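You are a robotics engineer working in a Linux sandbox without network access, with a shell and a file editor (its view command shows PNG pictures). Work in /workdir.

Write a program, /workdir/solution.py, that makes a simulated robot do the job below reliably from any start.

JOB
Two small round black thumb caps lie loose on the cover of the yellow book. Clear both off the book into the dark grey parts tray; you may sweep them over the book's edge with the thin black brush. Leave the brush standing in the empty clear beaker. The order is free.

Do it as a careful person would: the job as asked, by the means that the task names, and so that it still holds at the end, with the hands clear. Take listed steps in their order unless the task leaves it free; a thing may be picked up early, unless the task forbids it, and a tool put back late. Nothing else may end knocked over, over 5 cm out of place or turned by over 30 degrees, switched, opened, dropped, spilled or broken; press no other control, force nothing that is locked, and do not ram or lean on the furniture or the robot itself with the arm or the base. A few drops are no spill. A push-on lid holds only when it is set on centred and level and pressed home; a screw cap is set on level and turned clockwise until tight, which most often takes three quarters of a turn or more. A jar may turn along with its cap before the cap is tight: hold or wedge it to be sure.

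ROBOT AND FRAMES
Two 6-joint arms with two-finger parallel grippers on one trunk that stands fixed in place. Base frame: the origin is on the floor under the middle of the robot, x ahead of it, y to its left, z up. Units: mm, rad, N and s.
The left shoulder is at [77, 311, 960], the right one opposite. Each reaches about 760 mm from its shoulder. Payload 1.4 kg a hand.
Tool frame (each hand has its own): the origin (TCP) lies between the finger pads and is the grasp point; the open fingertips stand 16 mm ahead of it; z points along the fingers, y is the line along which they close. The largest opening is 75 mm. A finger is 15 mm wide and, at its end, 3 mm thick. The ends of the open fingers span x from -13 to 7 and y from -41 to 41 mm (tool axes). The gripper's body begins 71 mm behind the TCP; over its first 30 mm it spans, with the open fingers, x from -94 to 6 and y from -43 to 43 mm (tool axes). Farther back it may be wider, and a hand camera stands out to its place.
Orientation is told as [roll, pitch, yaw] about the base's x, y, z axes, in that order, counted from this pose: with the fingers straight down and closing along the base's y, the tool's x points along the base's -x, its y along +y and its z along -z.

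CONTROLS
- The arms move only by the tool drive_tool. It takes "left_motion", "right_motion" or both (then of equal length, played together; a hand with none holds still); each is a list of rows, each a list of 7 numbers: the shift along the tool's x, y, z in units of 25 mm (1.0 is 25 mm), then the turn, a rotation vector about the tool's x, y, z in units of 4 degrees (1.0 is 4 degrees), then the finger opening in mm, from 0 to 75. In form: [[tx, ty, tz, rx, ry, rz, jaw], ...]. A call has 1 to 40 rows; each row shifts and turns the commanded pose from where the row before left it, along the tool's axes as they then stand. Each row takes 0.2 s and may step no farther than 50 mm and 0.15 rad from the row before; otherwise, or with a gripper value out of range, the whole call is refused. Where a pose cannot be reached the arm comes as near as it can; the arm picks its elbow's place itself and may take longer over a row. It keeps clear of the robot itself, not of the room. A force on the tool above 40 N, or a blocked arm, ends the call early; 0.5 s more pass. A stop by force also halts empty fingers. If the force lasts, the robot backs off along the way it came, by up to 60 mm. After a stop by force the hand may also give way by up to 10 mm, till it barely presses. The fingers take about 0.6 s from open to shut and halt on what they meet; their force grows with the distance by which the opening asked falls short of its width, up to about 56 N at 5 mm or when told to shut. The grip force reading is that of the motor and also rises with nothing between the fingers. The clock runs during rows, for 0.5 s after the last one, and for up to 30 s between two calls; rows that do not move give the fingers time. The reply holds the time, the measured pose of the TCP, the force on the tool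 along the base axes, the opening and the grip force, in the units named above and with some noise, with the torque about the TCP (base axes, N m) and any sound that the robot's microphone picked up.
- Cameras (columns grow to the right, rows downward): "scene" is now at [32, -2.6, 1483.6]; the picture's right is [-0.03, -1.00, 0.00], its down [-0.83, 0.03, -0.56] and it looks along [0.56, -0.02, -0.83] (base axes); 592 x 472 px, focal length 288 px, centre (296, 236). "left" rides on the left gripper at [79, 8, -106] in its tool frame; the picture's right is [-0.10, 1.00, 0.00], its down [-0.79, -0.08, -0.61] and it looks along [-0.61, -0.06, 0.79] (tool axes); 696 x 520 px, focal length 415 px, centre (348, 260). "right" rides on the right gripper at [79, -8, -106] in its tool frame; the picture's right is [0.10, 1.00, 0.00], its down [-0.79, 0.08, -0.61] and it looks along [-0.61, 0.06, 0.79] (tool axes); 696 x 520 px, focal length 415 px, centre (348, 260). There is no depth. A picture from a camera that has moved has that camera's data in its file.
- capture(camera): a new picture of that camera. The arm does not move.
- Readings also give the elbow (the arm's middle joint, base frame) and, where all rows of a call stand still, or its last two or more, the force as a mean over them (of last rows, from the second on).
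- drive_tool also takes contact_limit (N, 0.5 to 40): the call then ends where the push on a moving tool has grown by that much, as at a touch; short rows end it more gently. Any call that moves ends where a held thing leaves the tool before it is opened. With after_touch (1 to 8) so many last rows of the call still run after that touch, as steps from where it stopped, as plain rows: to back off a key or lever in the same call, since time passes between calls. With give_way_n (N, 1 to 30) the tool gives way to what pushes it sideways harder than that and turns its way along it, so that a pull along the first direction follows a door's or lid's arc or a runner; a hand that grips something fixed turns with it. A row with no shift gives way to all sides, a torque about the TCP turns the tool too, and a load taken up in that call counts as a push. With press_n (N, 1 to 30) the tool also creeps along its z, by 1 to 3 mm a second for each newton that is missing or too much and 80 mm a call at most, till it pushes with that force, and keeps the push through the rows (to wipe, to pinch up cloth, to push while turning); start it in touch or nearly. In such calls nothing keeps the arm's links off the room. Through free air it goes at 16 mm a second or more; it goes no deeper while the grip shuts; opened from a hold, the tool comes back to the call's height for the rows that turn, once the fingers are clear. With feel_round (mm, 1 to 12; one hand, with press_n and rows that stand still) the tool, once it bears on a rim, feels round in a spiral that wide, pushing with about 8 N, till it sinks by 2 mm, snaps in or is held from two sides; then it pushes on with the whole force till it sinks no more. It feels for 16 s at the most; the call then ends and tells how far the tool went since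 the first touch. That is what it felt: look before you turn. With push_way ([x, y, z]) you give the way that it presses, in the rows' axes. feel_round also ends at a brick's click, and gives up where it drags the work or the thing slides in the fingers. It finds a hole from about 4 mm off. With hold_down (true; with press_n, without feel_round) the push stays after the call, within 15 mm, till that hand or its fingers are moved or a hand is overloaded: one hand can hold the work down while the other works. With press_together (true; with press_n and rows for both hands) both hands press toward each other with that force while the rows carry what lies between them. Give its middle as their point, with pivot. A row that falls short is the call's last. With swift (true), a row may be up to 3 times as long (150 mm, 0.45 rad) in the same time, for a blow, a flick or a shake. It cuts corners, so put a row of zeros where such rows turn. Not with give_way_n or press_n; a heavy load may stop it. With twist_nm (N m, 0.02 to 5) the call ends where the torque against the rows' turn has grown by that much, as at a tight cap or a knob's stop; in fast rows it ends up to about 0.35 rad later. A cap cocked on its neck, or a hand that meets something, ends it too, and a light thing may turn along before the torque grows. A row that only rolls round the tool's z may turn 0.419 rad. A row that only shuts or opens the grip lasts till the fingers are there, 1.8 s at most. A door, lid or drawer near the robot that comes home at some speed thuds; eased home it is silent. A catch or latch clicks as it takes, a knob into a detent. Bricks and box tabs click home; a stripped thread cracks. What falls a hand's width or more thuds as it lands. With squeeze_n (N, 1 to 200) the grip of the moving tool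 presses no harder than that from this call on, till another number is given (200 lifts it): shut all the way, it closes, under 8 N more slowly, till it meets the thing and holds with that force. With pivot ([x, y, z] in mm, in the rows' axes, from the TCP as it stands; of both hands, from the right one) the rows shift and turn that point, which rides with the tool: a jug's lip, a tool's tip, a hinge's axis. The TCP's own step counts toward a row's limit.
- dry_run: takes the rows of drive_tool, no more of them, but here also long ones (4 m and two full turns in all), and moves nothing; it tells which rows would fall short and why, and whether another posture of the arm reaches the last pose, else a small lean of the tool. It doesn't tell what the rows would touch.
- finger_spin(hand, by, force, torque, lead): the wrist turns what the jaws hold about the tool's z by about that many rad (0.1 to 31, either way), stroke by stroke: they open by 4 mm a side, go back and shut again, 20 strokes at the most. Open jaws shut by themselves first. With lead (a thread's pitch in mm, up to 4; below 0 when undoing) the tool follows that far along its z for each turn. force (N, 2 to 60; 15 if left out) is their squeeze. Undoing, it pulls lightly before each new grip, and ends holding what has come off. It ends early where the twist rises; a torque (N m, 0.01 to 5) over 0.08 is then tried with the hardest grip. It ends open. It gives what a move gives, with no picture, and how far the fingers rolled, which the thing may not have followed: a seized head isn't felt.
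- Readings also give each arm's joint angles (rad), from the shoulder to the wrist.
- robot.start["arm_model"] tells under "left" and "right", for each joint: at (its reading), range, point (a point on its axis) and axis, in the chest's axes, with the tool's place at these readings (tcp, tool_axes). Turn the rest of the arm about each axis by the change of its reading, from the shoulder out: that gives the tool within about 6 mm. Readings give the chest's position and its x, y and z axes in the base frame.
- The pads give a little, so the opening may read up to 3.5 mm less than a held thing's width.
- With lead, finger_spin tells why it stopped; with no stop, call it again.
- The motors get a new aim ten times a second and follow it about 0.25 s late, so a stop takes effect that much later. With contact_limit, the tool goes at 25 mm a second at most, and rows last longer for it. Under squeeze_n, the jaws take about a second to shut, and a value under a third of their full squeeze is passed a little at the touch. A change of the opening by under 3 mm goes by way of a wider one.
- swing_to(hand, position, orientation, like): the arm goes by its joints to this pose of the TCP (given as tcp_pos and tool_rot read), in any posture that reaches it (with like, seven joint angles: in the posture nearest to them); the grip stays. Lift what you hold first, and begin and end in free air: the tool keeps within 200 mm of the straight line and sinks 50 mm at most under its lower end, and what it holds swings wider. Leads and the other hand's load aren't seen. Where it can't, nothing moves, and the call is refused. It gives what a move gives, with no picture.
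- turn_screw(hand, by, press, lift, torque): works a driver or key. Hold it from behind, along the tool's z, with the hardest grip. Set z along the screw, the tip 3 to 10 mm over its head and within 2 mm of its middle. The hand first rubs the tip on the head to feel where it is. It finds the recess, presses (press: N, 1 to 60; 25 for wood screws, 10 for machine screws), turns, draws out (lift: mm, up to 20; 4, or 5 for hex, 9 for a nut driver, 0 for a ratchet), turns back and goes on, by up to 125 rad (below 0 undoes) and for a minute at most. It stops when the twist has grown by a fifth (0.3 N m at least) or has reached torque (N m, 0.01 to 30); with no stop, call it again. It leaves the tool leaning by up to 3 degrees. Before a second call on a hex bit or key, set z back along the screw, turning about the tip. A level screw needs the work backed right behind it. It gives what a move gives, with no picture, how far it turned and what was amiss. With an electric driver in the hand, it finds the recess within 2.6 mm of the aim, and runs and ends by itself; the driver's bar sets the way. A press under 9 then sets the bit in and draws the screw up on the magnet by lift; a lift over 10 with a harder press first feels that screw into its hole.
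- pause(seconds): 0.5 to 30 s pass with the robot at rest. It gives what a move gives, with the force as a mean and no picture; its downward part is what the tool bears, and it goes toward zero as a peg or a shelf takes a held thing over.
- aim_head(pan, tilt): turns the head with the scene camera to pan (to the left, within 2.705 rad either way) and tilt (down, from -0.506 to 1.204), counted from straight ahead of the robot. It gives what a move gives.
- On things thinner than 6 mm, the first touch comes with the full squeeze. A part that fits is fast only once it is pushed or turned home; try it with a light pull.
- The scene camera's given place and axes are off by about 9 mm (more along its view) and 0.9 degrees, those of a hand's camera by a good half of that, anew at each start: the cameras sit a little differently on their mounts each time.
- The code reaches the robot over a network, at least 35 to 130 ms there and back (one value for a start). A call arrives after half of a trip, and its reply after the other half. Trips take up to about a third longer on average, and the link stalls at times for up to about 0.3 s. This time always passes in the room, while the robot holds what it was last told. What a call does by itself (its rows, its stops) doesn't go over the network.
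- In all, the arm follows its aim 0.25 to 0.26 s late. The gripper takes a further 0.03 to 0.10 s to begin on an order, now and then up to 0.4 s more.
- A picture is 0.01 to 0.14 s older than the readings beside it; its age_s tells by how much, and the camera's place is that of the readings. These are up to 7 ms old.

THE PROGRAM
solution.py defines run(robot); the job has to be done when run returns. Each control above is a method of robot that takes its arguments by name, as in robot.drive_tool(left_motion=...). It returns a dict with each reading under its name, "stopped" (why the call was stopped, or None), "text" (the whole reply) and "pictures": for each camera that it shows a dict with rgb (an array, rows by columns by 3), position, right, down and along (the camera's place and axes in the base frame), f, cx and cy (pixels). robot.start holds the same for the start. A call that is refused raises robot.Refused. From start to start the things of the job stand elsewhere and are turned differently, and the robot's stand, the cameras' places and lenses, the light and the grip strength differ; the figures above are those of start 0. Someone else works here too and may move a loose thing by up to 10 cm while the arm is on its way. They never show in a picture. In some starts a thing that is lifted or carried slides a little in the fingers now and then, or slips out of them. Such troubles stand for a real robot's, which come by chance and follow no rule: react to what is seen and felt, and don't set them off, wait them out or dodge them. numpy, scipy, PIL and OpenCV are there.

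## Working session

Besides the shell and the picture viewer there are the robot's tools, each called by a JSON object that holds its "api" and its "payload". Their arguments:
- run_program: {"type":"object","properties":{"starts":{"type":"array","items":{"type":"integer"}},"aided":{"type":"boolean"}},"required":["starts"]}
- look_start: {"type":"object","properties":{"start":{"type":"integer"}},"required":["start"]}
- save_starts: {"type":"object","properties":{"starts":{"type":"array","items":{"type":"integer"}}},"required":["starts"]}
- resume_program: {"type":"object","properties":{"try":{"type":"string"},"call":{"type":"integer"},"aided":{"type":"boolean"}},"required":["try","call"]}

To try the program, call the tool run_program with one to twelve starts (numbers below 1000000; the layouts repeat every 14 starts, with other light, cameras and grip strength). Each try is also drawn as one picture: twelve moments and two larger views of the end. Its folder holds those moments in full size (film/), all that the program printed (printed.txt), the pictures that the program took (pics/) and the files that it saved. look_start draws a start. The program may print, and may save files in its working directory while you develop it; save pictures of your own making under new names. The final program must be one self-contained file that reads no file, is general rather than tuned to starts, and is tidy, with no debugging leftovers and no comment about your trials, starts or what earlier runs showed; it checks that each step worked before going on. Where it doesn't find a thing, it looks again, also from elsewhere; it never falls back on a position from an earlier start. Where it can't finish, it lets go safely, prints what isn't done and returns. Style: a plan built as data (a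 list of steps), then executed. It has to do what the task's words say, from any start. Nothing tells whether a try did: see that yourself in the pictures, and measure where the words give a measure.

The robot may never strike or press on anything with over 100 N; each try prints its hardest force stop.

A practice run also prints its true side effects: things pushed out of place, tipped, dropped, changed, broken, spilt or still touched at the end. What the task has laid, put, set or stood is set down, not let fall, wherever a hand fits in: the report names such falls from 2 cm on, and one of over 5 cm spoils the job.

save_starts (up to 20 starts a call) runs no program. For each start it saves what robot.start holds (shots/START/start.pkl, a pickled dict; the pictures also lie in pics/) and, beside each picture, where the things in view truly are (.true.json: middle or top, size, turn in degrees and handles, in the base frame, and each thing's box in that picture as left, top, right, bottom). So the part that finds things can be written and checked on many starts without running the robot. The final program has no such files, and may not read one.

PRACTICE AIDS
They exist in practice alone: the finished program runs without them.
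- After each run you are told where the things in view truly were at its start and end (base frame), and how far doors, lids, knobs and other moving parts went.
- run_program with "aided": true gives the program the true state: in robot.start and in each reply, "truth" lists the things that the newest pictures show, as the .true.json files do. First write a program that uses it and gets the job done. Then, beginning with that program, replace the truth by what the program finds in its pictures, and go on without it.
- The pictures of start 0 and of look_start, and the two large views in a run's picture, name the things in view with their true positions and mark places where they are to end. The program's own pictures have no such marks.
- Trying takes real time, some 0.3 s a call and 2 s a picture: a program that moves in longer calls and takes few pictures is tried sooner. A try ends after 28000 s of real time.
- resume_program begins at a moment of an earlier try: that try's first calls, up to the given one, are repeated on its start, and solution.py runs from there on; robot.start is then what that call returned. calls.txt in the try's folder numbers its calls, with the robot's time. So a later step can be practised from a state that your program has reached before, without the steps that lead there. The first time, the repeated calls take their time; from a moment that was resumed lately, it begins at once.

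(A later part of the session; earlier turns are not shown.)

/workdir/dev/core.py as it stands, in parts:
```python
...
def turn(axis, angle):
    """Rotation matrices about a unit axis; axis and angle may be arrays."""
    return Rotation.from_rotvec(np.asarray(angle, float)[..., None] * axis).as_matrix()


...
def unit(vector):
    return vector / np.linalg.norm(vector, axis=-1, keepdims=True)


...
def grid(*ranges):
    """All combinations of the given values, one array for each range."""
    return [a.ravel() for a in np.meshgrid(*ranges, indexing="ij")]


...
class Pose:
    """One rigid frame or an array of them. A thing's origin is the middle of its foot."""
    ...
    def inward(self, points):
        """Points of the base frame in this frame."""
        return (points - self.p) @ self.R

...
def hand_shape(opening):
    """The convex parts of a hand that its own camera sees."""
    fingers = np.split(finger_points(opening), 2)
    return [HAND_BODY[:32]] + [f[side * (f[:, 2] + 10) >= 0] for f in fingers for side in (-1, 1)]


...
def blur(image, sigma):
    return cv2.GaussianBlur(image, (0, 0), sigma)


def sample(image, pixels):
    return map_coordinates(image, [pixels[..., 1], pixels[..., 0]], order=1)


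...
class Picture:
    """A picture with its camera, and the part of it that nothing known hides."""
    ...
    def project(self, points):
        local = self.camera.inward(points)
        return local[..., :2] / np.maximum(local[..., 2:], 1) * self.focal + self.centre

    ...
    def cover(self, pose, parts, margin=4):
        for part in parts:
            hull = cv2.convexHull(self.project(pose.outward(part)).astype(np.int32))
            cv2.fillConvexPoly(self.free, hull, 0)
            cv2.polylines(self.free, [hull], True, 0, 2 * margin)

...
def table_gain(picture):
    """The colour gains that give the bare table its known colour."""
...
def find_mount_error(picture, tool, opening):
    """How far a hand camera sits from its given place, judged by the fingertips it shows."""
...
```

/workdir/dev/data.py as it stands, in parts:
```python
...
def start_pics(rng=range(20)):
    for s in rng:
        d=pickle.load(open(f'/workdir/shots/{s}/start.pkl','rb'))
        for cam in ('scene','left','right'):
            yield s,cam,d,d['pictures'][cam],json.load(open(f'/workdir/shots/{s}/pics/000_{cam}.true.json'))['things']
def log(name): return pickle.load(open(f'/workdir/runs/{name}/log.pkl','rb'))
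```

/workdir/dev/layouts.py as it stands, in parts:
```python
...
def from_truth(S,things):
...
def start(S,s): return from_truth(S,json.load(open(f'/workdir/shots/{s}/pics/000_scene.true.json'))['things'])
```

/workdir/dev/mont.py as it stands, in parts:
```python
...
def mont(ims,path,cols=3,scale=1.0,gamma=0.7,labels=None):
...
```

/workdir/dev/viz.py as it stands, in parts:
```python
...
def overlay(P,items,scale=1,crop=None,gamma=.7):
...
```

```bash
cd /workdir && cat src/50_see.py src/60_find.py
```

```text
# ---------------------------------------------------------------- how the things look

def block(length, width, low, high, corner=1.0, middle=0.0):
    """Corner points of a box with rounded upright edges."""
    angle = (np.arange(16) + 0.5) * np.pi / 8
    outward = np.column_stack([np.cos(angle), np.sin(angle)])
    ring = np.sign(outward) * [length / 2 - corner, width / 2 - corner] + corner * outward
    return np.vstack([np.column_stack([ring + [middle, 0], np.full(16, z)]) for z in (low, high)])


def lathed(*profile):
    """Points of a round body, from pairs of radius and height."""
    ring = turn(Z, np.arange(32) * np.pi / 16) @ X
    return np.vstack([radius * ring + height * Z for radius, height in profile])


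@dataclass
class Look:
    """A thing's convex parts, and the channel of a picture in which it is darker than the rest."""
    parts: list
    channel: str = "value"
    contrast: float = 0.25      # what counts as a clear edge
    line: bool = False          # only its outline is dark


CAP_LOOK = Look([lathed((CAP_RADIUS, 0), (11.6, 3.5), (9.2, 6.8), (3.5, 9.7)),
                 lathed((3.5, 9), (3.5, 15)),
                 lathed((8.4, 14.5), (8.6, 17), (7.6, CAP_HEIGHT))])
BRUSH_LOOK = Look([block(104, 9, 0.5, 5.5, 3, -17), block(40, 13, 0, 6, 4, 49),
                   block(30, 9, 6, BRUSH[2], 1, 49)], contrast=0.4)
TRAY_LOOK = Look([block(*TRAY[:2], 0, TRAY[2], 8)], "not_grey")
BOOK_LOOK = Look([block(*BOOK[:2], BOOK[2] - 1, BOOK[2])], "not_yellow", 0.5)
NOTEBOOK_LOOK = Look([block(*NOTEBOOK[:2], NOTEBOOK[2] - 1, NOTEBOOK[2])], "not_green", 0.5)
BEAKER_LOOK = Look([lathed((BEAKER_RADIUS - 0.7, BEAKER_HEIGHT - 0.7))], contrast=0.07, line=True)
FINGERTIP = np.array([(4.4, 3.4, 17.3), (4.4, 0.6, 17.3), (-6.3, 0.6, 17.3), (-15.8, 0.6, 8),
                      (-20, 0.6, 1.7), (5.6, 7.5, -11.5)])

# ---------------------------------------------------------------- pictures

TABLE_COLOUR = np.array([1.0, 0.81, 0.75])
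STEP_EDGE = np.array([-1, -1, -1, -1, 0, 1, 1, 1, 1]) / 4
LINE_EDGE = np.array([1, 1, 1, 0, 0, -1, -1.3, -1.4, -1.3, -1, 0, 0, 1, 1, 1]) / 6
RESTING = np.array([30, 30, 10, 2 * DEG, 2 * DEG, 20 * DEG])    # doubt about a place and turn


def blur(image, sigma):
    return cv2.GaussianBlur(image, (0, 0), sigma)


def sample(image, pixels):
    return map_coordinates(image, [pixels[..., 1], pixels[..., 0]], order=1)


def ramp(value, low, high):
    return np.clip((value - low) / (high - low), 0, 1)


class Picture:
    """A picture with its camera, and the part of it that nothing known hides."""

    def __init__(self, shot, gain, mount_error):
        self.rgb = blur((shot["rgb"] * gain).astype(np.float32), 0.5)
        red, green, blue = cv2.split(self.rgb)
        value = (red + green) / 2
        warmth = blur(np.maximum(red, green) - blue, 1)
        self.channels = {"value": value,
                         "not_grey": 3 * np.maximum(warmth, 0) + np.maximum(value - 0.6, 0) + 0.1,
                         "not_yellow": ramp(np.minimum(red, green) - blue, 0.45, 0.2),
                         "not_green": ramp((green - red) / (value + 0.1), 0.35, 0.05)}
        self.free = np.ones_like(value)
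        self.free[[0, -1]] = self.free[:, [0, -1]] = 0
        axes = np.column_stack([shot["right"], shot["down"], shot["along"]])
        self.camera = Pose(shot["position"] + axes @ mount_error, axes)
        self.focal, self.centre = shot["f"], np.array([shot["cx"], shot["cy"]]) - 0.5

    def project(self, points):
        local = self.camera.inward(points)
        return local[..., :2] / np.maximum(local[..., 2:], 1) * self.focal + self.centre

    def shows(self, points):
        return sample(self.free, self.project(np.atleast_2d(points))) > 0.5

    def cover(self, pose, parts, margin=4):
        for part in parts:
            hull = cv2.convexHull(self.project(pose.outward(part)).astype(np.int32))
            cv2.fillConvexPoly(self.free, hull, 0)
            cv2.polylines(self.free, [hull], True, 0, 2 * margin)

    def at_height(self, point, height):
        """Where the line of sight through a point meets a level plane."""
        sight = point - self.camera.p
        return point + sight * (height - point[2]) / sight[2]

    def outline(self, look, pose, count):
        """Points on a thing's silhouette, and their outward normals in the picture."""
        parts = [pose.outward(part) for part in look.parts]
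        hulls = [ConvexHull(self.project(part), qhull_options="QJ") for part in parts]
        spacing = sum(hull.area for hull in hulls) / count
        points, normals = [], []
        for part, hull in zip(parts, hulls):
            loop = np.r_[hull.vertices, hull.vertices[0]]
            sides = np.diff(hull.points[loop], axis=0)
            way = np.r_[0, np.cumsum(np.linalg.norm(sides, axis=1))]
            stops = np.arange(0, way[-1] - spacing / 2, spacing)
            on_part = np.column_stack([np.interp(stops, way, axis) for axis in part[loop].T])
            normal = unit(sides[np.searchsorted(way, stops, "right") - 1, ::-1] * [1, -1])
            beyond = np.column_stack([self.project(on_part) + normal, np.ones(len(stops))])
            exposed = np.all([(beyond @ h.equations.T).max(axis=1) > 0 for h in hulls], axis=0)
            points.append(on_part[exposed])
            normals.append(normal[exposed])
        return np.vstack(points), np.vstack(normals)

    def scores(self, look, pose, reach):
        """How clearly a thing's outline shows, up to 1, for each shift of so many pixels."""
        def windows(image, pixels):
            size = (2 * reach + 1,) * 2
            return np.array([cv2.getRectSubPix(image, size, pixel) for pixel in pixels.tolist()])

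        points, normals = self.outline(look, pose, 48)
        pixels = np.clip(self.project(points), -reach, np.add(self.free.shape[::-1], reach))
        image = self.channels[look.channel]
        straddle = np.clip(1200 / np.linalg.norm(pose.p - self.camera.p), 1.2, 2.5)
        inner, outer = (windows(image, pixels + side * straddle * normals) for side in (-1, 1))
        if look.line:
            inner, outer = windows(image, pixels), np.minimum(inner, outer)
        clearness = np.clip((outer - inner) / (outer + inner + 0.1) / look.contrast, -1, 1)
        return np.mean(clearness * windows(self.free, pixels), axis=0)

    def search(self, look, poses, reach):
        """The best of the poses, each shifted across the view by up to reach, and its score."""
        best, best_score = None, 0
        for pose in poses:
            sight = self.camera.inward(pose.p)
            if sight[2] > max(50, *np.abs(sight[:2]) - reach):
                scale = sight[2] / self.focal
                pixels = int(reach / scale)
                _, score, _, place = cv2.minMaxLoc(self.scores(look, pose, pixels))
                if score > best_score:
                    shift = self.camera.R[:, :2] @ np.subtract(place, pixels) * scale
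                    best, best_score = pose + shift, score
        return best, best_score

    def fit(self, look, pose, doubt=RESTING):
        """Pull a thing's outline onto the edges in the picture; give its pose and score."""
        change, fitted = np.zeros(6), pose
        for span in (7, 5, 4, 3, 3):
            points, normals = self.outline(look, fitted, 160)
            pixels = self.project(points)
            offsets = np.arange(-span - 4, span + 4.1, 0.5)
            probes = pixels[:, None] + offsets[:, None] * normals[:, None]
            profile = sample(self.channels[look.channel], probes)
            response = (correlate1d(profile, LINE_EDGE if look.line else STEP_EDGE)
                        / (profile.mean(axis=1, keepdims=True) + 0.1))
            peaks = (response == maximum_filter1d(response, 5)) & (np.abs(offsets) <= span)
            merit = peaks * np.clip(response - 0.08, 0, 0.3) / (1 + (offsets / span) ** 2)
            miss = offsets[np.argmax(merit, axis=1)]
            found = (merit.max(axis=1) > 0) & (sample(self.free, probes).min(axis=1) > 0.5)
            slant = -np.sum(normals * (pixels - self.centre), axis=1)
            pull = (np.column_stack([self.focal * normals, slant]) @ self.camera.R.T
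                    / self.camera.inward(points)[:, 2:])
            slope = np.hstack([pull, np.cross(points - fitted.p, pull)])
            weighted = slope.T * (0.3 * found / (1 + (3 * miss / span) ** 2) ** 2)
            change += np.linalg.solve(weighted @ slope + np.diag(doubt ** -2),
                                      weighted @ miss - change / doubt ** 2)
            fitted = Pose(pose.p + change[:3], turn(change[3:], 1) @ pose.R)
        return fitted, self.scores(look, fitted, 0).item()

    def find(self, look, poses, reach, least_score, doubt=RESTING):
        """A thing's pose near one of the given ones, or None where it doesn't show."""
        rough, _ = self.search(look, poses, reach)
        if rough is None:
            return None
        away = unit(rough.p - self.camera.p)
        rough, _ = self.search(look, [rough + step * away for step in np.arange(-18, 19, 6)], 8)
        pose, score = self.fit(look, rough, doubt)
        DBG.append((look, pose, score))
        return pose if score >= least_score else None


DBG=[]
# ---------------------------------------------------------------- finding the things

WORK_AREA = np.array([620.0, 0.0, TABLE_Z]), (200, 480)     # its middle, half its depth and width
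HALF_TURN = np.arange(-90, 90, 7.5) * DEG


def table_gain(picture):
    """The colour gains that give the bare table its known colour."""
    middle, (depth, width) = WORK_AREA
    spots = middle + np.column_stack(grid(range(-depth, depth, 8), range(-width, width, 8), [0]))
    pixels = picture.project(spots[picture.shows(spots)])
    red, green, blue = colours = np.array([sample(c, pixels) for c in cv2.split(picture.rgb)])
    bare = (red > 0.5) & (green > 0.6 * red) & (green < 0.87 * red) & (blue > 0.75 * green)
    return TABLE_COLOUR / np.median(colours[:, bare], axis=1) if bare.sum() > 100 else np.ones(3)


def find_mount_error(picture, tool, opening):
    """How far a hand camera sits from its given place, judged by the fingertips it shows."""
    tips = Look([(FINGERTIP + opening / 2 * Y) * [1, side, 1] for side in (-1, 1)], contrast=0.15)
    seen = picture.find(tips, [tool + step * unit(tool.p - picture.camera.p)
                               for step in range(-20, 21, 4)],
                        14, 0.45, doubt=np.r_[[20] * 3, [0.4 * DEG] * 3])
    return seen and (tool.p - seen.p) @ picture.camera.R


def find_anywhere(picture, look, area, yaws, least_score):
    """Search an area for a thing that rests at the height of the area's middle."""
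    middle, extent = area
    tile = np.linalg.norm(middle - picture.camera.p) / 7
    steps = [np.arange(-n, n + 1) * tile for n in np.round(np.divide(extent, tile))]
    poses = [Pose(middle + [x, y, 0], turn(Z, yaw)) for x, y, yaw in product(*steps, yaws)]
    pose, _ = picture.search(look, poses, tile / 2)
    if pose is not None:
        pose = set_down(picture, look, pose, middle[2])
        ends = [pose @ Pose(np.zeros(3), turn(Z, end)) for end in (0, np.pi)]
        pose = picture.find(look, ends, 10, least_score)
    return pose and set_down(picture, look, pose, middle[2])


def set_down(picture, look, pose, height):
    """The pose, moved along the line of sight until the thing rests level at a height."""
    rise = look.parts[0][:, 2].mean()
    return Pose(picture.at_height(pose.p + rise * pose.R[:, 2], height + rise) - rise * Z,
                pose.R).levelled()
```

```bash
cd /workdir && for f in py mk dev/data.py dev/layouts.py dev/viz.py dev/mont.py dev/t_see.py dev/t_head.py dev/collect.py dev/aided_main.py; do echo "=== $f"; cat $f; done
```

```text
=== py
#!/bin/bash
PYTHONPATH=$PYTHONPATH:/workdir/dev:/workdir exec python3 "$@"
=== mk
#!/bin/sh
cd /workdir && cat src/*.py > dev/core.py
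=== dev/data.py
import pickle,json,glob,numpy as np
def start_pics(rng=range(20)):
    for s in rng:
        d=pickle.load(open(f'/workdir/shots/{s}/start.pkl','rb'))
        for cam in ('scene','left','right'):
            yield s,cam,d,d['pictures'][cam],json.load(open(f'/workdir/shots/{s}/pics/000_{cam}.true.json'))['things']
def log(name): return pickle.load(open(f'/workdir/runs/{name}/log.pkl','rb'))
=== dev/layouts.py
import json,numpy as np
def from_truth(S,things):
    L=S.Layout()
    for t in things:
        n=t['name']
        if n=='grey parts tray':
            p=np.array([*t['top'][:2],763.]); L.tray=S.Pose(p,S.turn(S.Z,t['yaw']*S.DEG))
            L.book=S.Pose(p+[-46,98,0],S.turn(S.Z,12*S.DEG)); L.notebook=S.Pose(p+[-30,74,-13],S.turn(S.Z,np.pi/2))
        if n=='beaker': L.beaker=S.Pose(np.array([*t['top'][:2],750.]))
        if 'foot_top_z' not in t: continue
        P=S.Pose(np.array([*t['centre'][:2],t['foot_top_z'][0]]),S.turn(S.Z,t['yaw']*S.DEG))
        if n=='thumb cap': L.caps.append(S.Pose(P.p))
        if n=='antistatic brush': L.brush=P
        if n=='lab beaker': L.beaker=S.Pose(P.p+2*P.R[:,0])
    return L
def start(S,s): return from_truth(S,json.load(open(f'/workdir/shots/{s}/pics/000_scene.true.json'))['things'])
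=== dev/viz.py
import numpy as np,cv2
from mont import mont
def overlay(P,items,scale=1,crop=None,gamma=.7):
    im=(np.clip(P.rgb/2,0,1)**gamma*255).astype(np.uint8)
    im=cv2.resize(im,None,fx=scale,fy=scale,interpolation=cv2.INTER_CUBIC)
    for shape,pose,col in items:
        try: pts,n=P.outline(shape,pose,120)
        except Exception: continue
        for u in (P.project(pts)+.5)*scale-.5:
            if abs(u).max()<1e4: cv2.circle(im,(int(round(u[0])),int(round(u[1]))),0 if scale<2 else 1,col,-1)
    if crop is not None:
        c,r=crop; c=(np.array(c)*scale).astype(int); r=(np.array(r)*np.ones(2)*scale).astype(int)
        m=int(r.max()); im=cv2.copyMakeBorder(im,m,m,m,m,0); c=np.clip(c,0,np.array(im.shape[1::-1])-2*m)+m
        im=im[c[1]-r[1]:c[1]+r[1],c[0]-r[0]:c[0]+r[0]]
    return np.ascontiguousarray(im[::-1,::-1]) if P.rgb.shape[0]==520 else im
=== dev/mont.py
import numpy as np, cv2
def mont(ims,path,cols=3,scale=1.0,gamma=0.7,labels=None):
    out=[]
    for i,im in enumerate(ims):
        im=np.ascontiguousarray(im)
        if im.ndim==2: im=np.dstack([im]*3)
        im=(255*(im/255.)**gamma).astype(np.uint8)
        if scale!=1: im=cv2.resize(im,None,fx=scale,fy=scale,interpolation=cv2.INTER_AREA if scale<1 else cv2.INTER_CUBIC)
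        if labels: cv2.putText(im,str(labels[i]),(4,16),0,.5,(0,255,0),1)
        out.append(im)
    H=max(i.shape[0] for i in out);W=max(i.shape[1] for i in out)
    rows=-(-len(out)//cols); M=np.zeros((rows*H,cols*W,3),np.uint8)
    for i,im in enumerate(out): M[i//cols*H:i//cols*H+im.shape[0],i%cols*W:i%cols*W+im.shape[1]]=im
    cv2.imwrite(path,M[...,::-1])
=== dev/t_see.py
import sys,time
from data import *; from core import *; from viz import *; import core as S, layouts
np.set_printoptions(precision=1,suppress=True,linewidth=200)
def pictures(name):
    s=int(name.split('start')[1]); Lg=log(name); cal={}
    for _,c,d,pic,t in start_pics([s]):
        if c=='scene':
            P=Picture([l for l in Lg if l['cam']=='scene'][0]['pic'],1/128,np.zeros(3)); cal[c]=(table_gain(P)/128,np.zeros(3)); continue
        P=Picture(pic,1/128,np.zeros(3)); T=Pose(np.array(d[c+'_tcp_pos']),Rotation.from_euler('xyz',d[c+'_tool_rot']).as_matrix()@turn(Y,np.pi))
        m=find_mount_error(P,T,d[c+'_width']); P=Picture(pic,1/128,m); P.cover(T,hand_shape(75)); cal[c]=(table_gain(P)/128,m)
    for i,l in enumerate(Lg):
        c=l['cam']; P=Picture(l['pic'],*cal[c])
        if c!='scene':
            if 'arms' in l: p,R,w=l['arms'][c]; T=Pose(p,R)
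            else: d=l['read']; w=d[c+'_width']; T=Pose(np.array(d[c+'_tcp_pos']),Rotation.from_euler('xyz',d[c+'_tool_rot']).as_matrix()@turn(Y,np.pi))
            P.cover(T,hand_shape(w)); P.tool=T
        yield i,l,P
if __name__=='__main__':
    out=[]
    for s,c,d,pic,t in start_pics():
        if c=='scene': continue
        P=Picture(pic,1/128,np.zeros(3)); T=Pose(np.array(d[c+'_tcp_pos']),Rotation.from_euler('xyz',d[c+'_tool_rot']).as_matrix()@turn(Y,np.pi))
        m=find_mount_error(P,T,d[c+'_width']); out.append(-m if m is not None else np.full(3,np.nan))
    print(np.array(out).T)
=== dev/t_head.py
from t_see import *
def heads():
    for name in ('004_start0','004_start7','004_start10','004_start12','008_start2','008_start4'):
        for i,l,P in pictures(name):
            if l['cam']=='scene' and i<4: yield int(name.split('start')[1]),P
    for s,c,d,pic,t in start_pics():
        if c=='scene': yield s,Picture(pic,table_gain(Picture(pic,1/128,np.zeros(3)))/128,np.zeros(3))
for k,(s,P) in enumerate(heads()):
    if k%2!=int(sys.argv[1]): continue
    L=layouts.start(S,s); o=f'{k:2d} {s:2d}'; t=time.time()
    for nm,look,area,yaws,T in (('bo',BOOK_LOOK,(WORK_AREA[0]+13*Z,WORK_AREA[1]),HALF_TURN,L.book),('no',NOTEBOOK_LOOK,(L.book.p-13*Z,(50,50)),HALF_TURN,L.notebook),('tr',TRAY_LOOK,(L.book.p,(180,180)),HALF_TURN,L.tray),('br',BRUSH_LOOK,WORK_AREA,HALF_TURN,L.brush),('be',BEAKER_LOOK,WORK_AREA,[0],L.beaker)):
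        free=P.free.copy(); r=find_anywhere(P,look,area,yaws,-1); sc=S.DBG[-1][2]; sc2=0
        if nm in('tr','br','be'): P.cover(r,look.parts,3); find_anywhere(P,look,area,yaws,-1); sc2=S.DBG[-1][2]; P.free=free
        o+=f' |{nm} '+'%4.0f %4.0f %3.0f  %.2f %.2f'%(*(r.p-T.p)[:2],((bearing(r.R[:,0])-bearing(T.R[:,0]))/DEG+90)%(360 if nm=='br' else 180)-90,sc,sc2)
    print(o,'%.1fs'%(time.time()-t),flush=True)
=== dev/collect.py


import sys,pickle; sys.path.insert(0,'/workdir/dev')
import layouts
np.set_printoptions(precision=1,suppress=True,linewidth=170)
class NS: pass
S=NS(); S.__dict__.update(globals())
def run(robot):
    log=[]
    try: go(robot,log)
    finally: pickle.dump(log,open('log.pkl','wb'))
def go(robot,log):
    A={h:Arm(robot,h) for h in SIDE}
    park={h:Pose(np.array([280.,450*SIDE[h],1000]),tool_axes(0,.3)) for h in SIDE}
    def shot(tag,cam):
        c=robot.capture(camera=cam)
        log.append(dict(tag=tag,cam=cam,arms={h:(a.pose.p,a.pose.R,a.width) for h,a in A.items()},pic=c['pictures'][cam],truth=c['truth']))
        return layouts.from_truth(S,c['truth'])
    L=Layout()
    for h,a in A.items(): a.travel(park[h],L); shot('park',h)
    robot.aim_head(pan=0,tilt=.9); L=shot('head','scene')
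    robot.aim_head(pan=-.1,tilt=.45); shot('head2','scene')
    c=min(L.caps,key=lambda c:c.p[0]); g=cap_grip(replace(L,caps=[x for x in L.caps if x is not c]),c); a=A[g.hand]; h=g.hand
    a.travel(viewpoint(L,h,(L.book.p+L.tray.p)/2,300,10*DEG),L); shot('stack',h)
    a.opening=CAP_OPENING
    a.travel(g.tool+STANDOFF*Z,L); shot('cap_above',h)
    tool,cost=cap_place(L,h,g.tool.inward(c.p),np.arccos(-g.tool.R[2,2])); a.opening=17
    a.travel(tool+50*Z,L); shot('tray_above',h)
    a.opening=75; a.travel(park[h],L)
    o=A['left']; o.travel(viewpoint(L,'left',L.beaker.p+60*Z,480,45*DEG,-75*DEG),L); shot('watch','left'); o.travel(park['left'],L)
    a=A['right']; h='right'
    a.travel(viewpoint(L,h,L.beaker.p+95*Z,200,25*DEG),L); shot('beaker',h)
    b=L.brush; L.brush=None
    g=brush_grips(L,b)[0]
    a.opening=BRUSH_OPENING
    a.travel(g.tool+STANDOFF*Z,L); shot('brush_above',h)
=== dev/aided_main.py
import sys,pickle; sys.path.insert(0,'/workdir/dev')
import layouts
np.set_printoptions(precision=1,suppress=True,linewidth=170)
class NS: pass
S=NS(); S.__dict__.update(globals())
def run(robot):
    log=[]
    try: go(robot,log)
    finally: pickle.dump(log,open('log.pkl','wb'))
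    print('\n'*1500)
def go(robot,log):
    A={h:Arm(robot,h) for h in SIDE}
    park={h:Pose(np.array([280.,450*SIDE[h],1000]),tool_axes(0,.3)) for h in SIDE}
    def shot(tag,cam):
        c=robot.capture(camera=cam)
        log.append(dict(tag=tag,cam=cam,arms={h:(a.pose.p,a.pose.R,a.width) for h,a in A.items()},pic=c['pictures'][cam],truth=c['truth']))
        return layouts.from_truth(S,c['truth'])
    def tr(name): return [(t['centre'],t['yaw'],t['tilt'],t['foot_top_z']) for t in log[-1]['truth'] if t['name']==name]
    L=layouts.from_truth(S,robot.start['truth'])
    for h,a in A.items(): a.travel(park[h],L); shot('park',h)
    robot.aim_head(pan=0,tilt=.9); L=shot('head','scene')
    robot.aim_head(pan=-.1,tilt=.45); L=shot('head2','scene')
    for k in range(4):
        todo=[c for c in L.caps if outside_rectangle(L.tray,TRAY,c.p)>0]
        if not todo: break
        c=min(todo,key=lambda c:c.p[0]); L.caps=[x for x in L.caps if x is not c]
        g=cap_grip(L,c); a=A[g.hand]; h=g.hand
        try:
            a.opening=75
            a.travel(viewpoint(L,h,(c.p+L.tray.p)/2,260,20*DEG),L); L2=shot('stack',h)
            a.opening=CAP_OPENING
            a.travel(g.tool+STANDOFF*Z,L); L2=shot('cap_above',h)
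            c2=min(L2.caps,key=lambda x:np.linalg.norm(x.p-c.p))
            if np.linalg.norm(c2.p-c.p)>3: raise Setback('moved %s %s'%(c.p,c2.p))
            a.settle(g.tool+20*Z,3); print('err',a.pose.p-g.tool.p); shot('cap_near',h)
            t=a.reading['time_s']; a.settle(g.tool); print('err',a.pose.p-g.tool.p,a.reading['time_s']-t); shot('cap_at',h)
            a.set_fingers(0,squeeze_n=25); print('width',a.width,a.reading[h+'_finger_force'])
            held=a.pose.inward(c.p)*[1,0,1]
            a.slide(g.tool+15*Z,SLOW); L2=shot('cap_lift',h); print(a.width,tr('thumb cap')); L.tray=L2.tray
            tool,cost=cap_place(L,h,held,np.arccos(-g.tool.R[2,2]))
            a.load=held[None]+np.array([[12,0,0],[-12,0,0],[0,12,0],[0,-12,0]])@g.tool.R
            a.travel(tool+38*Z,L,GENTLE); shot('tray_above',h); print(a.width,tr('thumb cap'),a.pose.outward(held))
            a.settle(tool+8*Z,3); a.slide(tool+-3*Z,SLOW); shot('tray_at',h); print('down',a.pose.p-tool.p,tr('thumb cap'))
            a.set_fingers(CAP_RELEASE); a.load=np.empty((0,3))
            a.slide(tool+STANDOFF*Z); L=shot('tray_after',h); print(tr('thumb cap'))
        except Setback as e:
            print('SETBACK',e); a.load=np.empty((0,3)); a.slide(a.pose+30*Z)
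        a.opening=75; a.travel(park[h],L); L=shot('head','scene')
    a=A['right']; h='right'
    for k in range(3):
      try:
        a.opening=75
        a.travel(viewpoint(L,h,L.beaker.p+50*Z,280,20*DEG),L); L=shot('beaker',h)
        b=L.brush; L.brush=None
        g=brush_grips(L,b)[0]; print(g.info,g.cost); end,facing,tilt,_=g.info
        a.travel(viewpoint(L,h,b.p,260,10*DEG,bearing(-end*facing*b.R[:,0])),L); shot('brush',h)
        a.opening=BRUSH_OPENING
        a.travel(g.tool+STANDOFF*Z,L); L2=shot('brush_above',h)
        if np.linalg.norm(L2.brush.p-b.p)>3: raise Setback('moved %s %s'%(b.p,L2.brush.p))
        a.settle(g.tool+14*Z,2)
        for d in (-5,-9): a.slide(g.tool+d*Z,SLOW); print('touch',d,a.pose.p-g.tool.p,a.reading[h+'_force'])
        shot('brush_at',h)
        a.set_fingers(0,squeeze_n=200); print('width',a.width,a.reading[h+'_finger_force'],a.pose.p-g.tool.p)
        way=-end*b.R[:,0]; tip=g.tool.inward(b.p+69*way+3*Z); way=way@g.tool.R
        def rep(tag):
            d=a.pose.R@way; print(tag,a.width,'pred',a.pose.outward(tip-69*way),'tilt %.0f'%(np.arcsin(-d[2])/DEG),tr('antistatic brush'),tr('lab beaker'))
        a.load=tip-np.outer(np.arange(0,139,23),way)
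        a.slide(g.tool+30*Z,SLOW); shot('brush_lift',h); rep('lift')
        over,inside,cost=brush_place(L,h,tip,way); print('place',cost,joints_for(h,inside)[0],inside.R[:,2],inside.R@way)
        o=A['left']
        side=inside.R[:,1]*np.sign(inside.R[:,1]@(L.beaker.p-shoulder('left')))
        o.travel(viewpoint(L,'left',L.beaker.p+30*Z,360,35*DEG,bearing(side)),L); shot('watch0','left')
        a.travel(over,L,GENTLE); a.settle(over,3); shot('over',h); rep('over'); shot('watch_over','left'); shot('head_over','scene')
        a.settle(inside+12*Z,3); a.slide(inside,SLOW); shot('inside',h); rep('inside'); shot('watch_in','left')
        a.set_fingers(BRUSH_OPENING); a.load=np.empty((0,3))
        a.slide(inside+(55*Z-30*inside.R[:,2])); shot('watch_after','left'); rep('after')
        a.opening=75
        a.travel(park[h],replace(L,beaker=L.beaker+45*Z)); o.travel(park['left'],L); shot('head','scene')
        break
      except Setback as e:
        print('SETBACK',e); a.load=np.empty((0,3)); a.slide(a.pose+30*Z); a.opening=75; a.travel(park[h],L); A['left'].travel(park['left'],L); L=shot('head','scene')
```

View /workdir/start0/pics/000_scene.png

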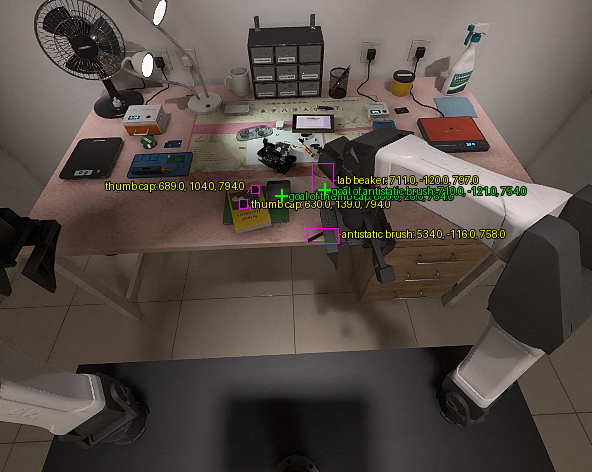

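```bash
cd /workdir && cat > dev/t_show.py <<'E'
import sys
from data import *; from mont import mont
Lg=log(sys.argv[1])
ims=[l['pic']['rgb'] if l['cam']=='scene' else l['pic']['rgb'][::-1,::-1] for l in Lg]
mont(ims,'pics/m.png',cols=4,scale=.6,labels=[l['tag']+' '+l['cam'] for l in Lg])
E
./py dev/t_show.py 010_start21
```

```text
(no output)
```

View /workdir/pics/m.png

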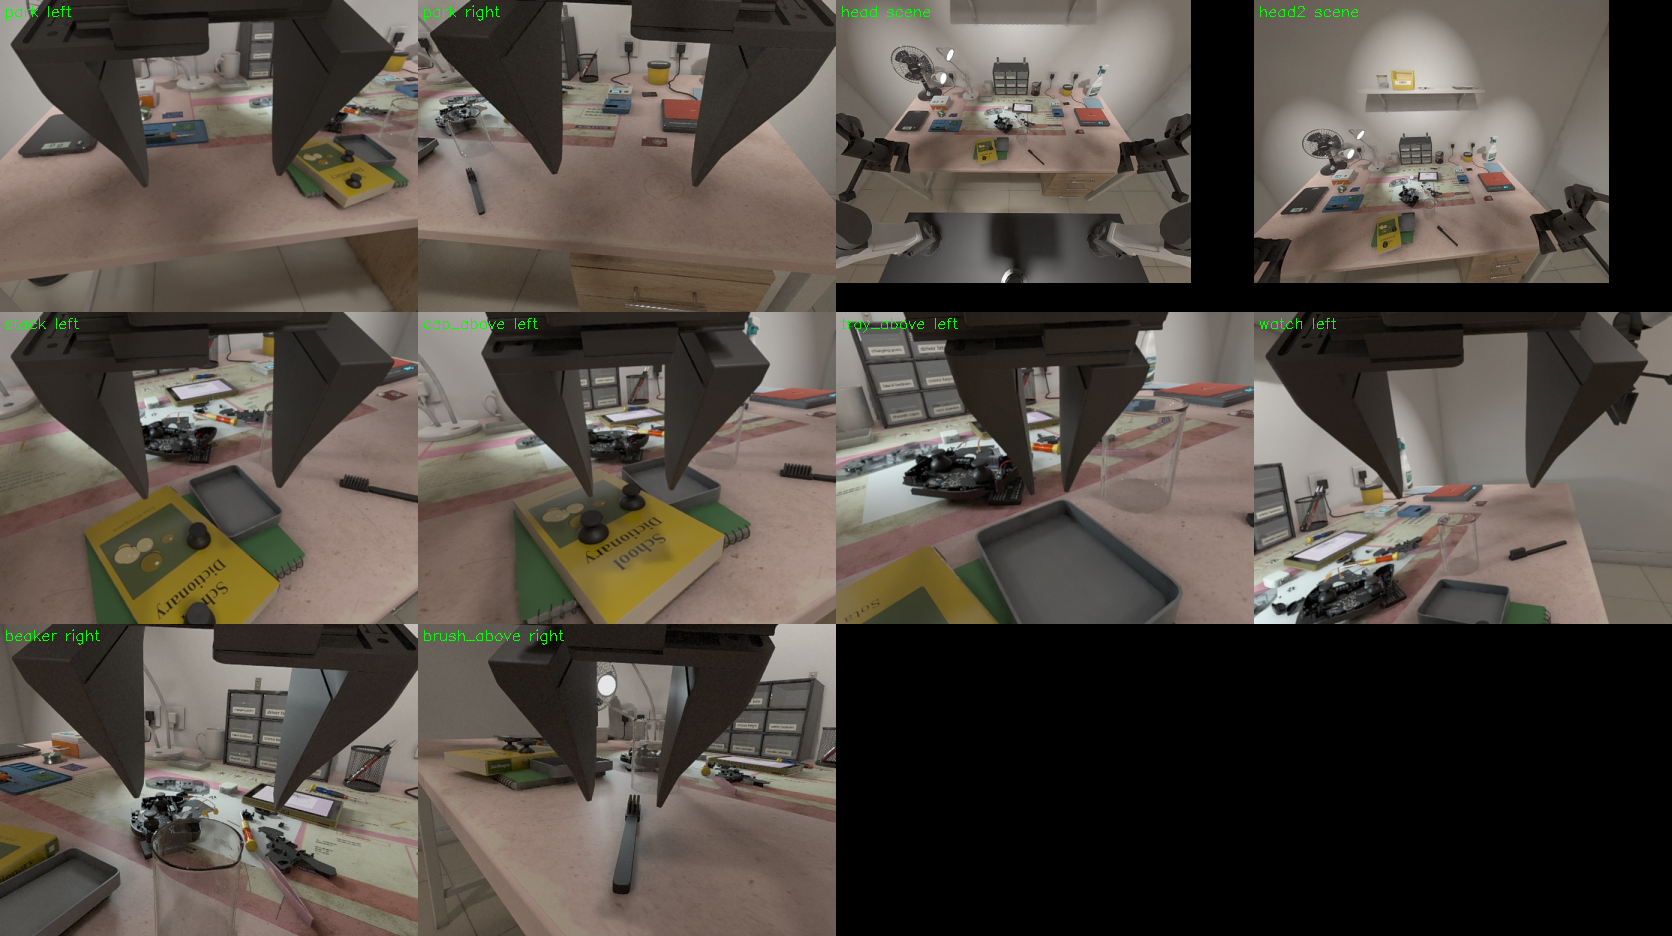

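```bash
cd /workdir && cat > dev/t_see.py <<'E'
import sys,time,os
from data import *; from core import *; from viz import *; import core as S, layouts
np.set_printoptions(precision=1,suppress=True,linewidth=200)
def tool_of(d,c): return Pose(np.array(d[c+'_tcp_pos']),Rotation.from_euler('xyz',d[c+'_tool_rot']).as_matrix()@turn(Y,np.pi))
def calib(pic,T,w):
    P=Picture(pic,1/128,np.zeros(3)); m=find_mount_error(P,T,w)
    if m is None: print('NO MOUNT'); m=np.zeros(3)
    P=Picture(pic,1/128,m); P.cover(T,hand_shape(75)); return table_gain(P)/128,m
def pictures(name,tags=None):
    s=int(name.split('start')[1]); Lg=log(name); cal={}
    P=Picture([l for l in Lg if l['cam']=='scene'][0]['pic'],1/128,np.zeros(3)); cal['scene']=(table_gain(P)/128,np.zeros(3))
    parks=[l for l in Lg if l.get('tag')=='park']
    for l in parks[:2]:
        p,R,w=l['arms'][l['cam']]; cal[l['cam']]=calib(l['pic'],Pose(p,R),w)
    if not parks:
      for _,c,d,pic,t in start_pics([s]):
        if c!='scene': cal[c]=calib(pic,tool_of(d,c),d[c+'_width'])
    for i,l in enumerate(Lg):
        if tags and l.get('tag') not in tags: continue
        c=l['cam']; P=Picture(l['pic'],*cal[c])
        if c!='scene':
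            if 'arms' in l: p,R,w=l['arms'][c]; T=Pose(p,R)
            else: d=l['read']; w=d[c+'_width']; T=tool_of(d,c)
            P.cover(T,hand_shape(w)); P.tool=T
        yield i,l,P
R10=['010_start%d'%s for s in (20,21,22,23,25,27,29,31)]
E
cat > dev/t_rim.py <<'E'
from t_see import *
ims=[];lab=[]
for name in R10:
    for i,l,P in pictures(name,sys.argv[1].split(',')):
        L=layouts.from_truth(S,l['truth'])
        if L.beaker is None: print(name,l['tag'],'none'); continue
        c=L.beaker.p+48*Z; d=P.camera.inward(c)[2]; r=75*P.focal/d
        ims.append(overlay(P,[],150/r,(P.project(c),r),1)); lab.append(name[9:]+l['tag'])
mont(ims,'pics/m.png',cols=int(sys.argv[2]),labels=lab)
E
./mk; ./py dev/t_rim.py head,head2,watch 6
```

```text
010_start29 head none
```

View /workdir/pics/m.png

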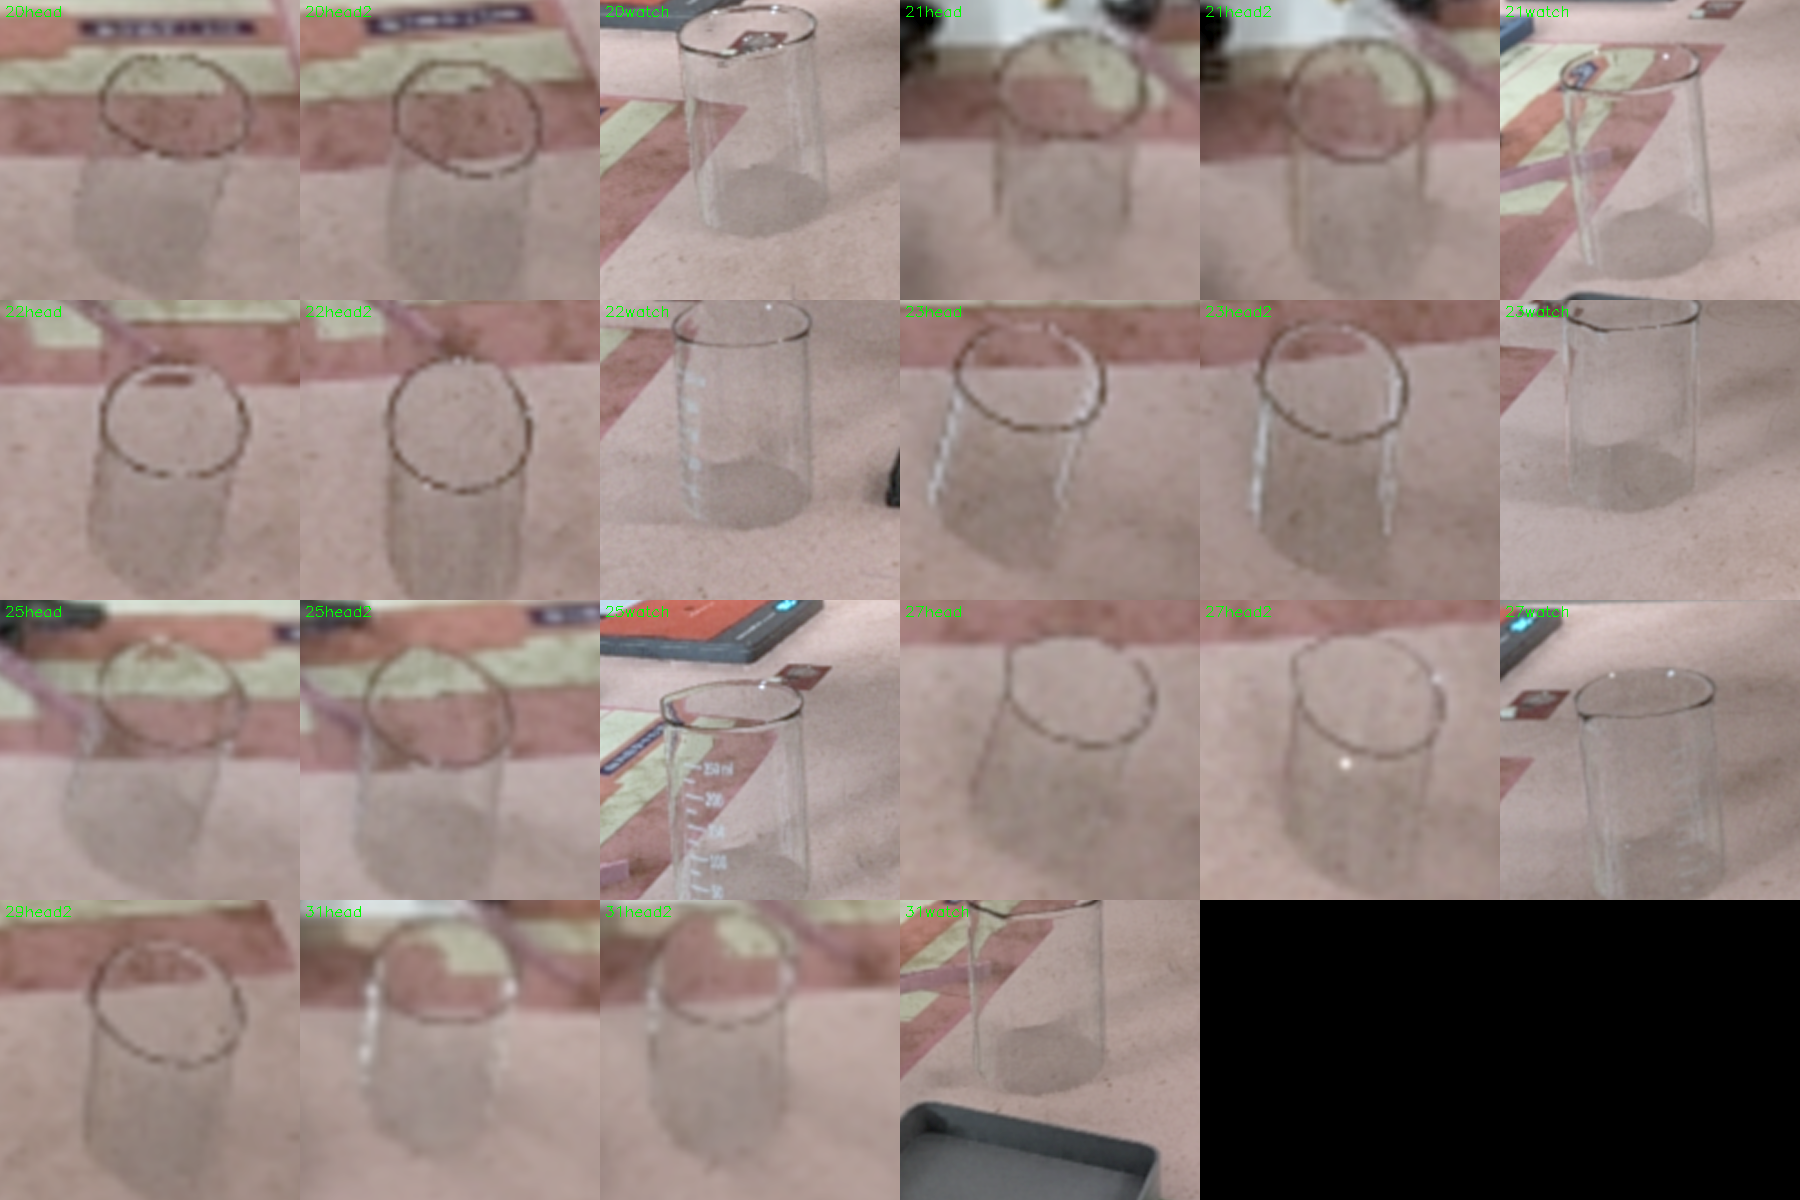

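```bash
cd /workdir && cat > dev/t_rim2.py <<'E'
from t_see import *
def heads():
    for name in ['004_start0','004_start7','004_start10','004_start12','008_start0','008_start2','008_start4']+R10:
        s=int(name.split('start')[1]); n=0
        for i,l,P in pictures(name):
            if l['cam']=='scene' and i<4: yield s,P
    for s,c,d,pic,t in start_pics():
        if c=='scene': yield s,Picture(pic,table_gain(Picture(pic,1/128,np.zeros(3)))/128,np.zeros(3))
def beaker_of(s):
    for k in (s%14,s%14+14):
        if k<20 and layouts.start(S,k).beaker is not None: return layouts.start(S,k).beaker
    for name in R10+['004_start0','004_start7','004_start10','004_start12','008_start2','008_start4']:
        if int(name.split('start')[1])%14==s%14:
            for l in log(name):
                b=layouts.from_truth(S,l['truth']).beaker
                if b is not None: return b
if __name__=='__main__':
  x,y=grid(np.arange(420,820,1.5),np.arange(-480,480,1.5)); C=np.column_stack([x,y,0*x+750])
  ring=turn(Z,np.arange(40)*np.pi/20)@X
  for k,(s,P) in enumerate(heads()):
    if k%2!=int(sys.argv[1]): continue
    B=beaker_of(s)
    if B is None: print(k,s,'none'); continue
    pix=P.project(C[:,None]+34.8*ring+94.3*Z); t=np.roll(pix,1,1)-np.roll(pix,-1,1); n=unit(t[...,::-1]*[1,-1])
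    V=P.channels['value']; near=np.linalg.norm(C-B.p,axis=1)<25; far=np.linalg.norm(C-B.p,axis=1)>35
    o='%2d %2d'%(k,s)
    c=sample(V,pix); a,b=sample(V,pix+1.6*n),sample(V,pix-1.6*n)
    mn=(np.minimum(a,b)-c)/(np.minimum(a,b)+c+.1); me=((a+b)/2-c)/((a+b)/2+c+.1)
    r,g,bl=cv2.split(P.rgb); red=blur(r-(g+bl)/2,.7)
    fp=P.project(C[:,None]+35*ring[10:31]); t=np.gradient(fp,axis=1); n2=unit(t[...,::-1]*[1,-1]); n2*=np.sign(n2[:,10:11,1:])
    ri,ro=sample(red,fp-2*n2),sample(red,fp+2*n2); ft=np.clip((ro-ri)/.04,-1,1).mean(1)
    f=lambda v,c:np.clip(v/c,-1,1).mean(1)
    for sc in (f(mn,.07),f(me,.07),f(me,.035),f((mn+me)/2,.04),ft,.75*f(me,.05)+.25*ft,.75*f((mn+me)/2,.04)+.25*ft):
        o+=' | %.2f %.2f'%(sc[near].max(),sc[far].max())
    print(o,flush=True)
E
(./py dev/t_rim2.py 0 > /tmp/a0 & ./py dev/t_rim2.py 1 > /tmp/a1; wait); sort -n /tmp/a0 /tmp/a1
```

```text
 0  0 | 0.57 0.27 | 0.79 0.77 | 0.84 0.78 | 0.76 0.53 | 0.83 1.00 | 0.82 0.63 | 0.77 0.46
 1  7 | 0.45 0.24 | 0.76 0.72 | 0.79 0.77 | 0.70 0.50 | 0.62 1.00 | 0.72 0.70 | 0.65 0.51
 2 10 | 0.49 0.28 | 0.68 0.80 | 0.77 0.84 | 0.62 0.49 | 0.75 1.00 | 0.73 0.74 | 0.65 0.49
 3 12 | 0.77 0.23 | 0.85 0.75 | 0.91 0.76 | 0.88 0.45 | 0.98 1.00 | 0.92 0.73 | 0.90 0.43
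 4  0 | 0.63 0.25 | 0.87 0.75 | 0.96 0.78 | 0.79 0.51 | 0.86 1.00 | 0.90 0.63 | 0.80 0.52
 5  0 | 0.69 0.11 | 0.91 0.77 | 0.91 0.82 | 0.87 0.51 | 0.83 1.00 | 0.89 0.65 | 0.85 0.44
 6  2 | 0.87 0.24 | 0.93 0.74 | 0.98 0.78 | 0.97 0.46 | 0.82 1.00 | 0.93 0.56 | 0.93 0.45
 7  2 | 0.88 0.20 | 0.94 0.80 | 0.98 0.83 | 0.97 0.45 | 0.88 1.00 | 0.94 0.63 | 0.94 0.37
 8  4 | 0.48 0.24 | 0.79 0.76 | 0.83 0.76 | 0.69 0.39 | 0.85 1.00 | 0.82 0.78 | 0.73 0.48
 9  4 | 0.61 0.14 | 0.84 0.84 | 0.89 0.88 | 0.83 0.48 | 0.72 1.00 | 0.82 0.67 | 0.80 0.40
10 20 | 0.59 0.26 | 0.81 0.77 | 0.84 0.81 | 0.77 0.48 | 0.73 1.00 | 0.80 0.76 | 0.76 0.52
11 20 | 0.79 0.20 | 0.98 0.79 | 1.00 0.83 | 0.96 0.44 | 0.68 1.00 | 0.91 0.79 | 0.88 0.42
12 21 | 0.53 0.25 | 0.91 0.89 | 0.99 0.91 | 0.83 0.53 | 0.78 1.00 | 0.91 0.83 | 0.81 0.55
13 21 | 0.65 0.25 | 0.92 0.89 | 0.98 0.93 | 0.91 0.57 | 0.64 1.00 | 0.86 0.88 | 0.83 0.65
14 22 | 0.62 0.27 | 0.83 0.76 | 0.92 0.79 | 0.76 0.51 | 0.80 1.00 | 0.86 0.69 | 0.77 0.51
15 22 | 0.52 0.26 | 0.80 0.83 | 0.81 0.87 | 0.67 0.52 | 0.71 1.00 | 0.77 0.80 | 0.66 0.44
16 23 | 0.56 0.22 | 0.76 0.81 | 0.78 0.86 | 0.68 0.52 | 0.60 1.00 | 0.72 0.70 | 0.65 0.40
17 23 | 0.67 0.23 | 0.85 0.75 | 0.92 0.78 | 0.82 0.52 | 0.60 1.00 | 0.80 0.69 | 0.75 0.42
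18 25 | 0.31 0.10 | 0.69 0.79 | 0.77 0.79 | 0.65 0.44 | 0.46 1.00 | 0.67 0.75 | 0.60 0.37
19 25 | 0.49 0.06 | 0.84 0.69 | 0.92 0.69 | 0.79 0.42 | 0.38 1.00 | 0.73 0.66 | 0.66 0.38
20 27 | 0.45 0.22 | 0.86 0.80 | 0.93 0.83 | 0.79 0.49 | 0.77 1.00 | 0.86 0.78 | 0.77 0.44
21 27 | 0.54 0.18 | 0.82 0.92 | 0.92 0.96 | 0.80 0.48 | 0.72 1.00 | 0.84 0.76 | 0.77 0.44
22 29 | 0.45 0.24 | 0.63 0.82 | 0.72 0.84 | 0.58 0.60 | 0.80 1.00 | 0.71 0.74 | 0.63 0.50
23 29 | 0.46 0.24 | 0.63 0.81 | 0.67 0.85 | 0.58 0.50 | 0.84 1.00 | 0.71 0.78 | 0.64 0.43
24 31 | 0.33 0.19 | 0.76 0.74 | 0.84 0.76 | 0.71 0.49 | 0.89 1.00 | 0.82 0.76 | 0.75 0.49
25 31 | 0.19 0.15 | 0.62 0.87 | 0.78 0.88 | 0.52 0.48 | 0.85 1.00 | 0.74 0.79 | 0.58 0.41
26  0 | 0.03 0.16 | 0.41 0.71 | 0.47 0.73 | 0.26 0.50 | 0.75 1.00 | 0.52 0.69 | 0.37 0.51
27  1 | -0.01 0.10 | 0.14 0.73 | 0.20 0.78 | 0.07 0.44 | 0.17 1.00 | 0.12 0.77 | 0.05 0.46
28  2 | 0.10 0.30 | 0.36 0.79 | 0.46 0.80 | 0.26 0.58 | 0.59 1.00 | 0.37 0.59 | 0.25 0.42
29  3 | 0.67 0.37 | 0.91 0.77 | 0.92 0.79 | 0.86 0.47 | 0.78 1.00 | 0.88 0.75 | 0.83 0.50
30  4 | -0.13 0.23 | 0.35 0.79 | 0.41 0.84 | 0.14 0.50 | 0.45 1.00 | 0.29 0.78 | 0.12 0.49
31  5 | -0.07 0.17 | 0.22 0.72 | 0.32 0.74 | 0.04 0.45 | 0.41 1.00 | 0.24 0.75 | 0.07 0.50
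32  6 | -0.01 0.34 | 0.35 0.72 | 0.40 0.75 | 0.18 0.51 | 0.36 1.00 | 0.29 0.70 | 0.15 0.59
33  7 | 0.38 0.34 | 0.67 0.79 | 0.72 0.79 | 0.57 0.49 | 0.61 1.00 | 0.67 0.73 | 0.58 0.50
34  8 | 0.21 0.25 | 0.48 0.76 | 0.56 0.77 | 0.37 0.43 | 0.70 1.00 | 0.45 0.79 | 0.35 0.51
35  9 | -0.07 0.29 | 0.27 0.80 | 0.35 0.84 | 0.14 0.46 | 0.37 1.00 | 0.25 0.74 | 0.14 0.54
36 10 | 0.02 0.28 | 0.49 0.93 | 0.50 0.95 | 0.29 0.62 | 0.69 1.00 | 0.48 0.78 | 0.36 0.51
37 11 | 0.33 0.26 | 0.75 0.76 | 0.85 0.79 | 0.67 0.44 | 0.37 1.00 | 0.54 0.82 | 0.43 0.53
38 12 | 0.74 0.27 | 0.84 0.78 | 0.91 0.81 | 0.87 0.52 | 0.94 1.00 | 0.89 0.63 | 0.89 0.47
39 13 | 0.07 0.17 | 0.83 0.78 | 0.87 0.81 | 0.53 0.51 | 0.40 1.00 | 0.68 0.79 | 0.43 0.46
40 14 | -0.06 0.17 | 0.41 0.64 | 0.53 0.72 | 0.16 0.50 | 0.83 1.00 | 0.50 0.59 | 0.27 0.46
41 15 | -0.06 0.29 | 0.48 0.72 | 0.53 0.75 | 0.24 0.43 | 0.14 1.00 | 0.37 0.74 | 0.17 0.48
42 16 | 0.10 0.28 | 0.44 0.71 | 0.51 0.75 | 0.30 0.45 | 0.66 1.00 | 0.40 0.67 | 0.26 0.44
43 17 | -0.02 0.31 | 0.52 0.74 | 0.54 0.79 | 0.33 0.50 | 0.41 1.00 | 0.41 0.76 | 0.26 0.52
44 18 | 0.17 0.14 | 0.43 0.79 | 0.44 0.84 | 0.26 0.42 | 0.47 1.00 | 0.35 0.77 | 0.21 0.44
45 19 | -0.12 0.22 | 0.30 0.76 | 0.33 0.77 | 0.06 0.46 | 0.56 1.00 | 0.21 0.82 | 0.08 0.48
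```

```bash
cd /workdir && sed -i 's/150\/r/float(sys.argv[3])\/r/' dev/t_rim.py && ./py dev/t_rim.py beaker 4 200
```

```text
(no output)
```

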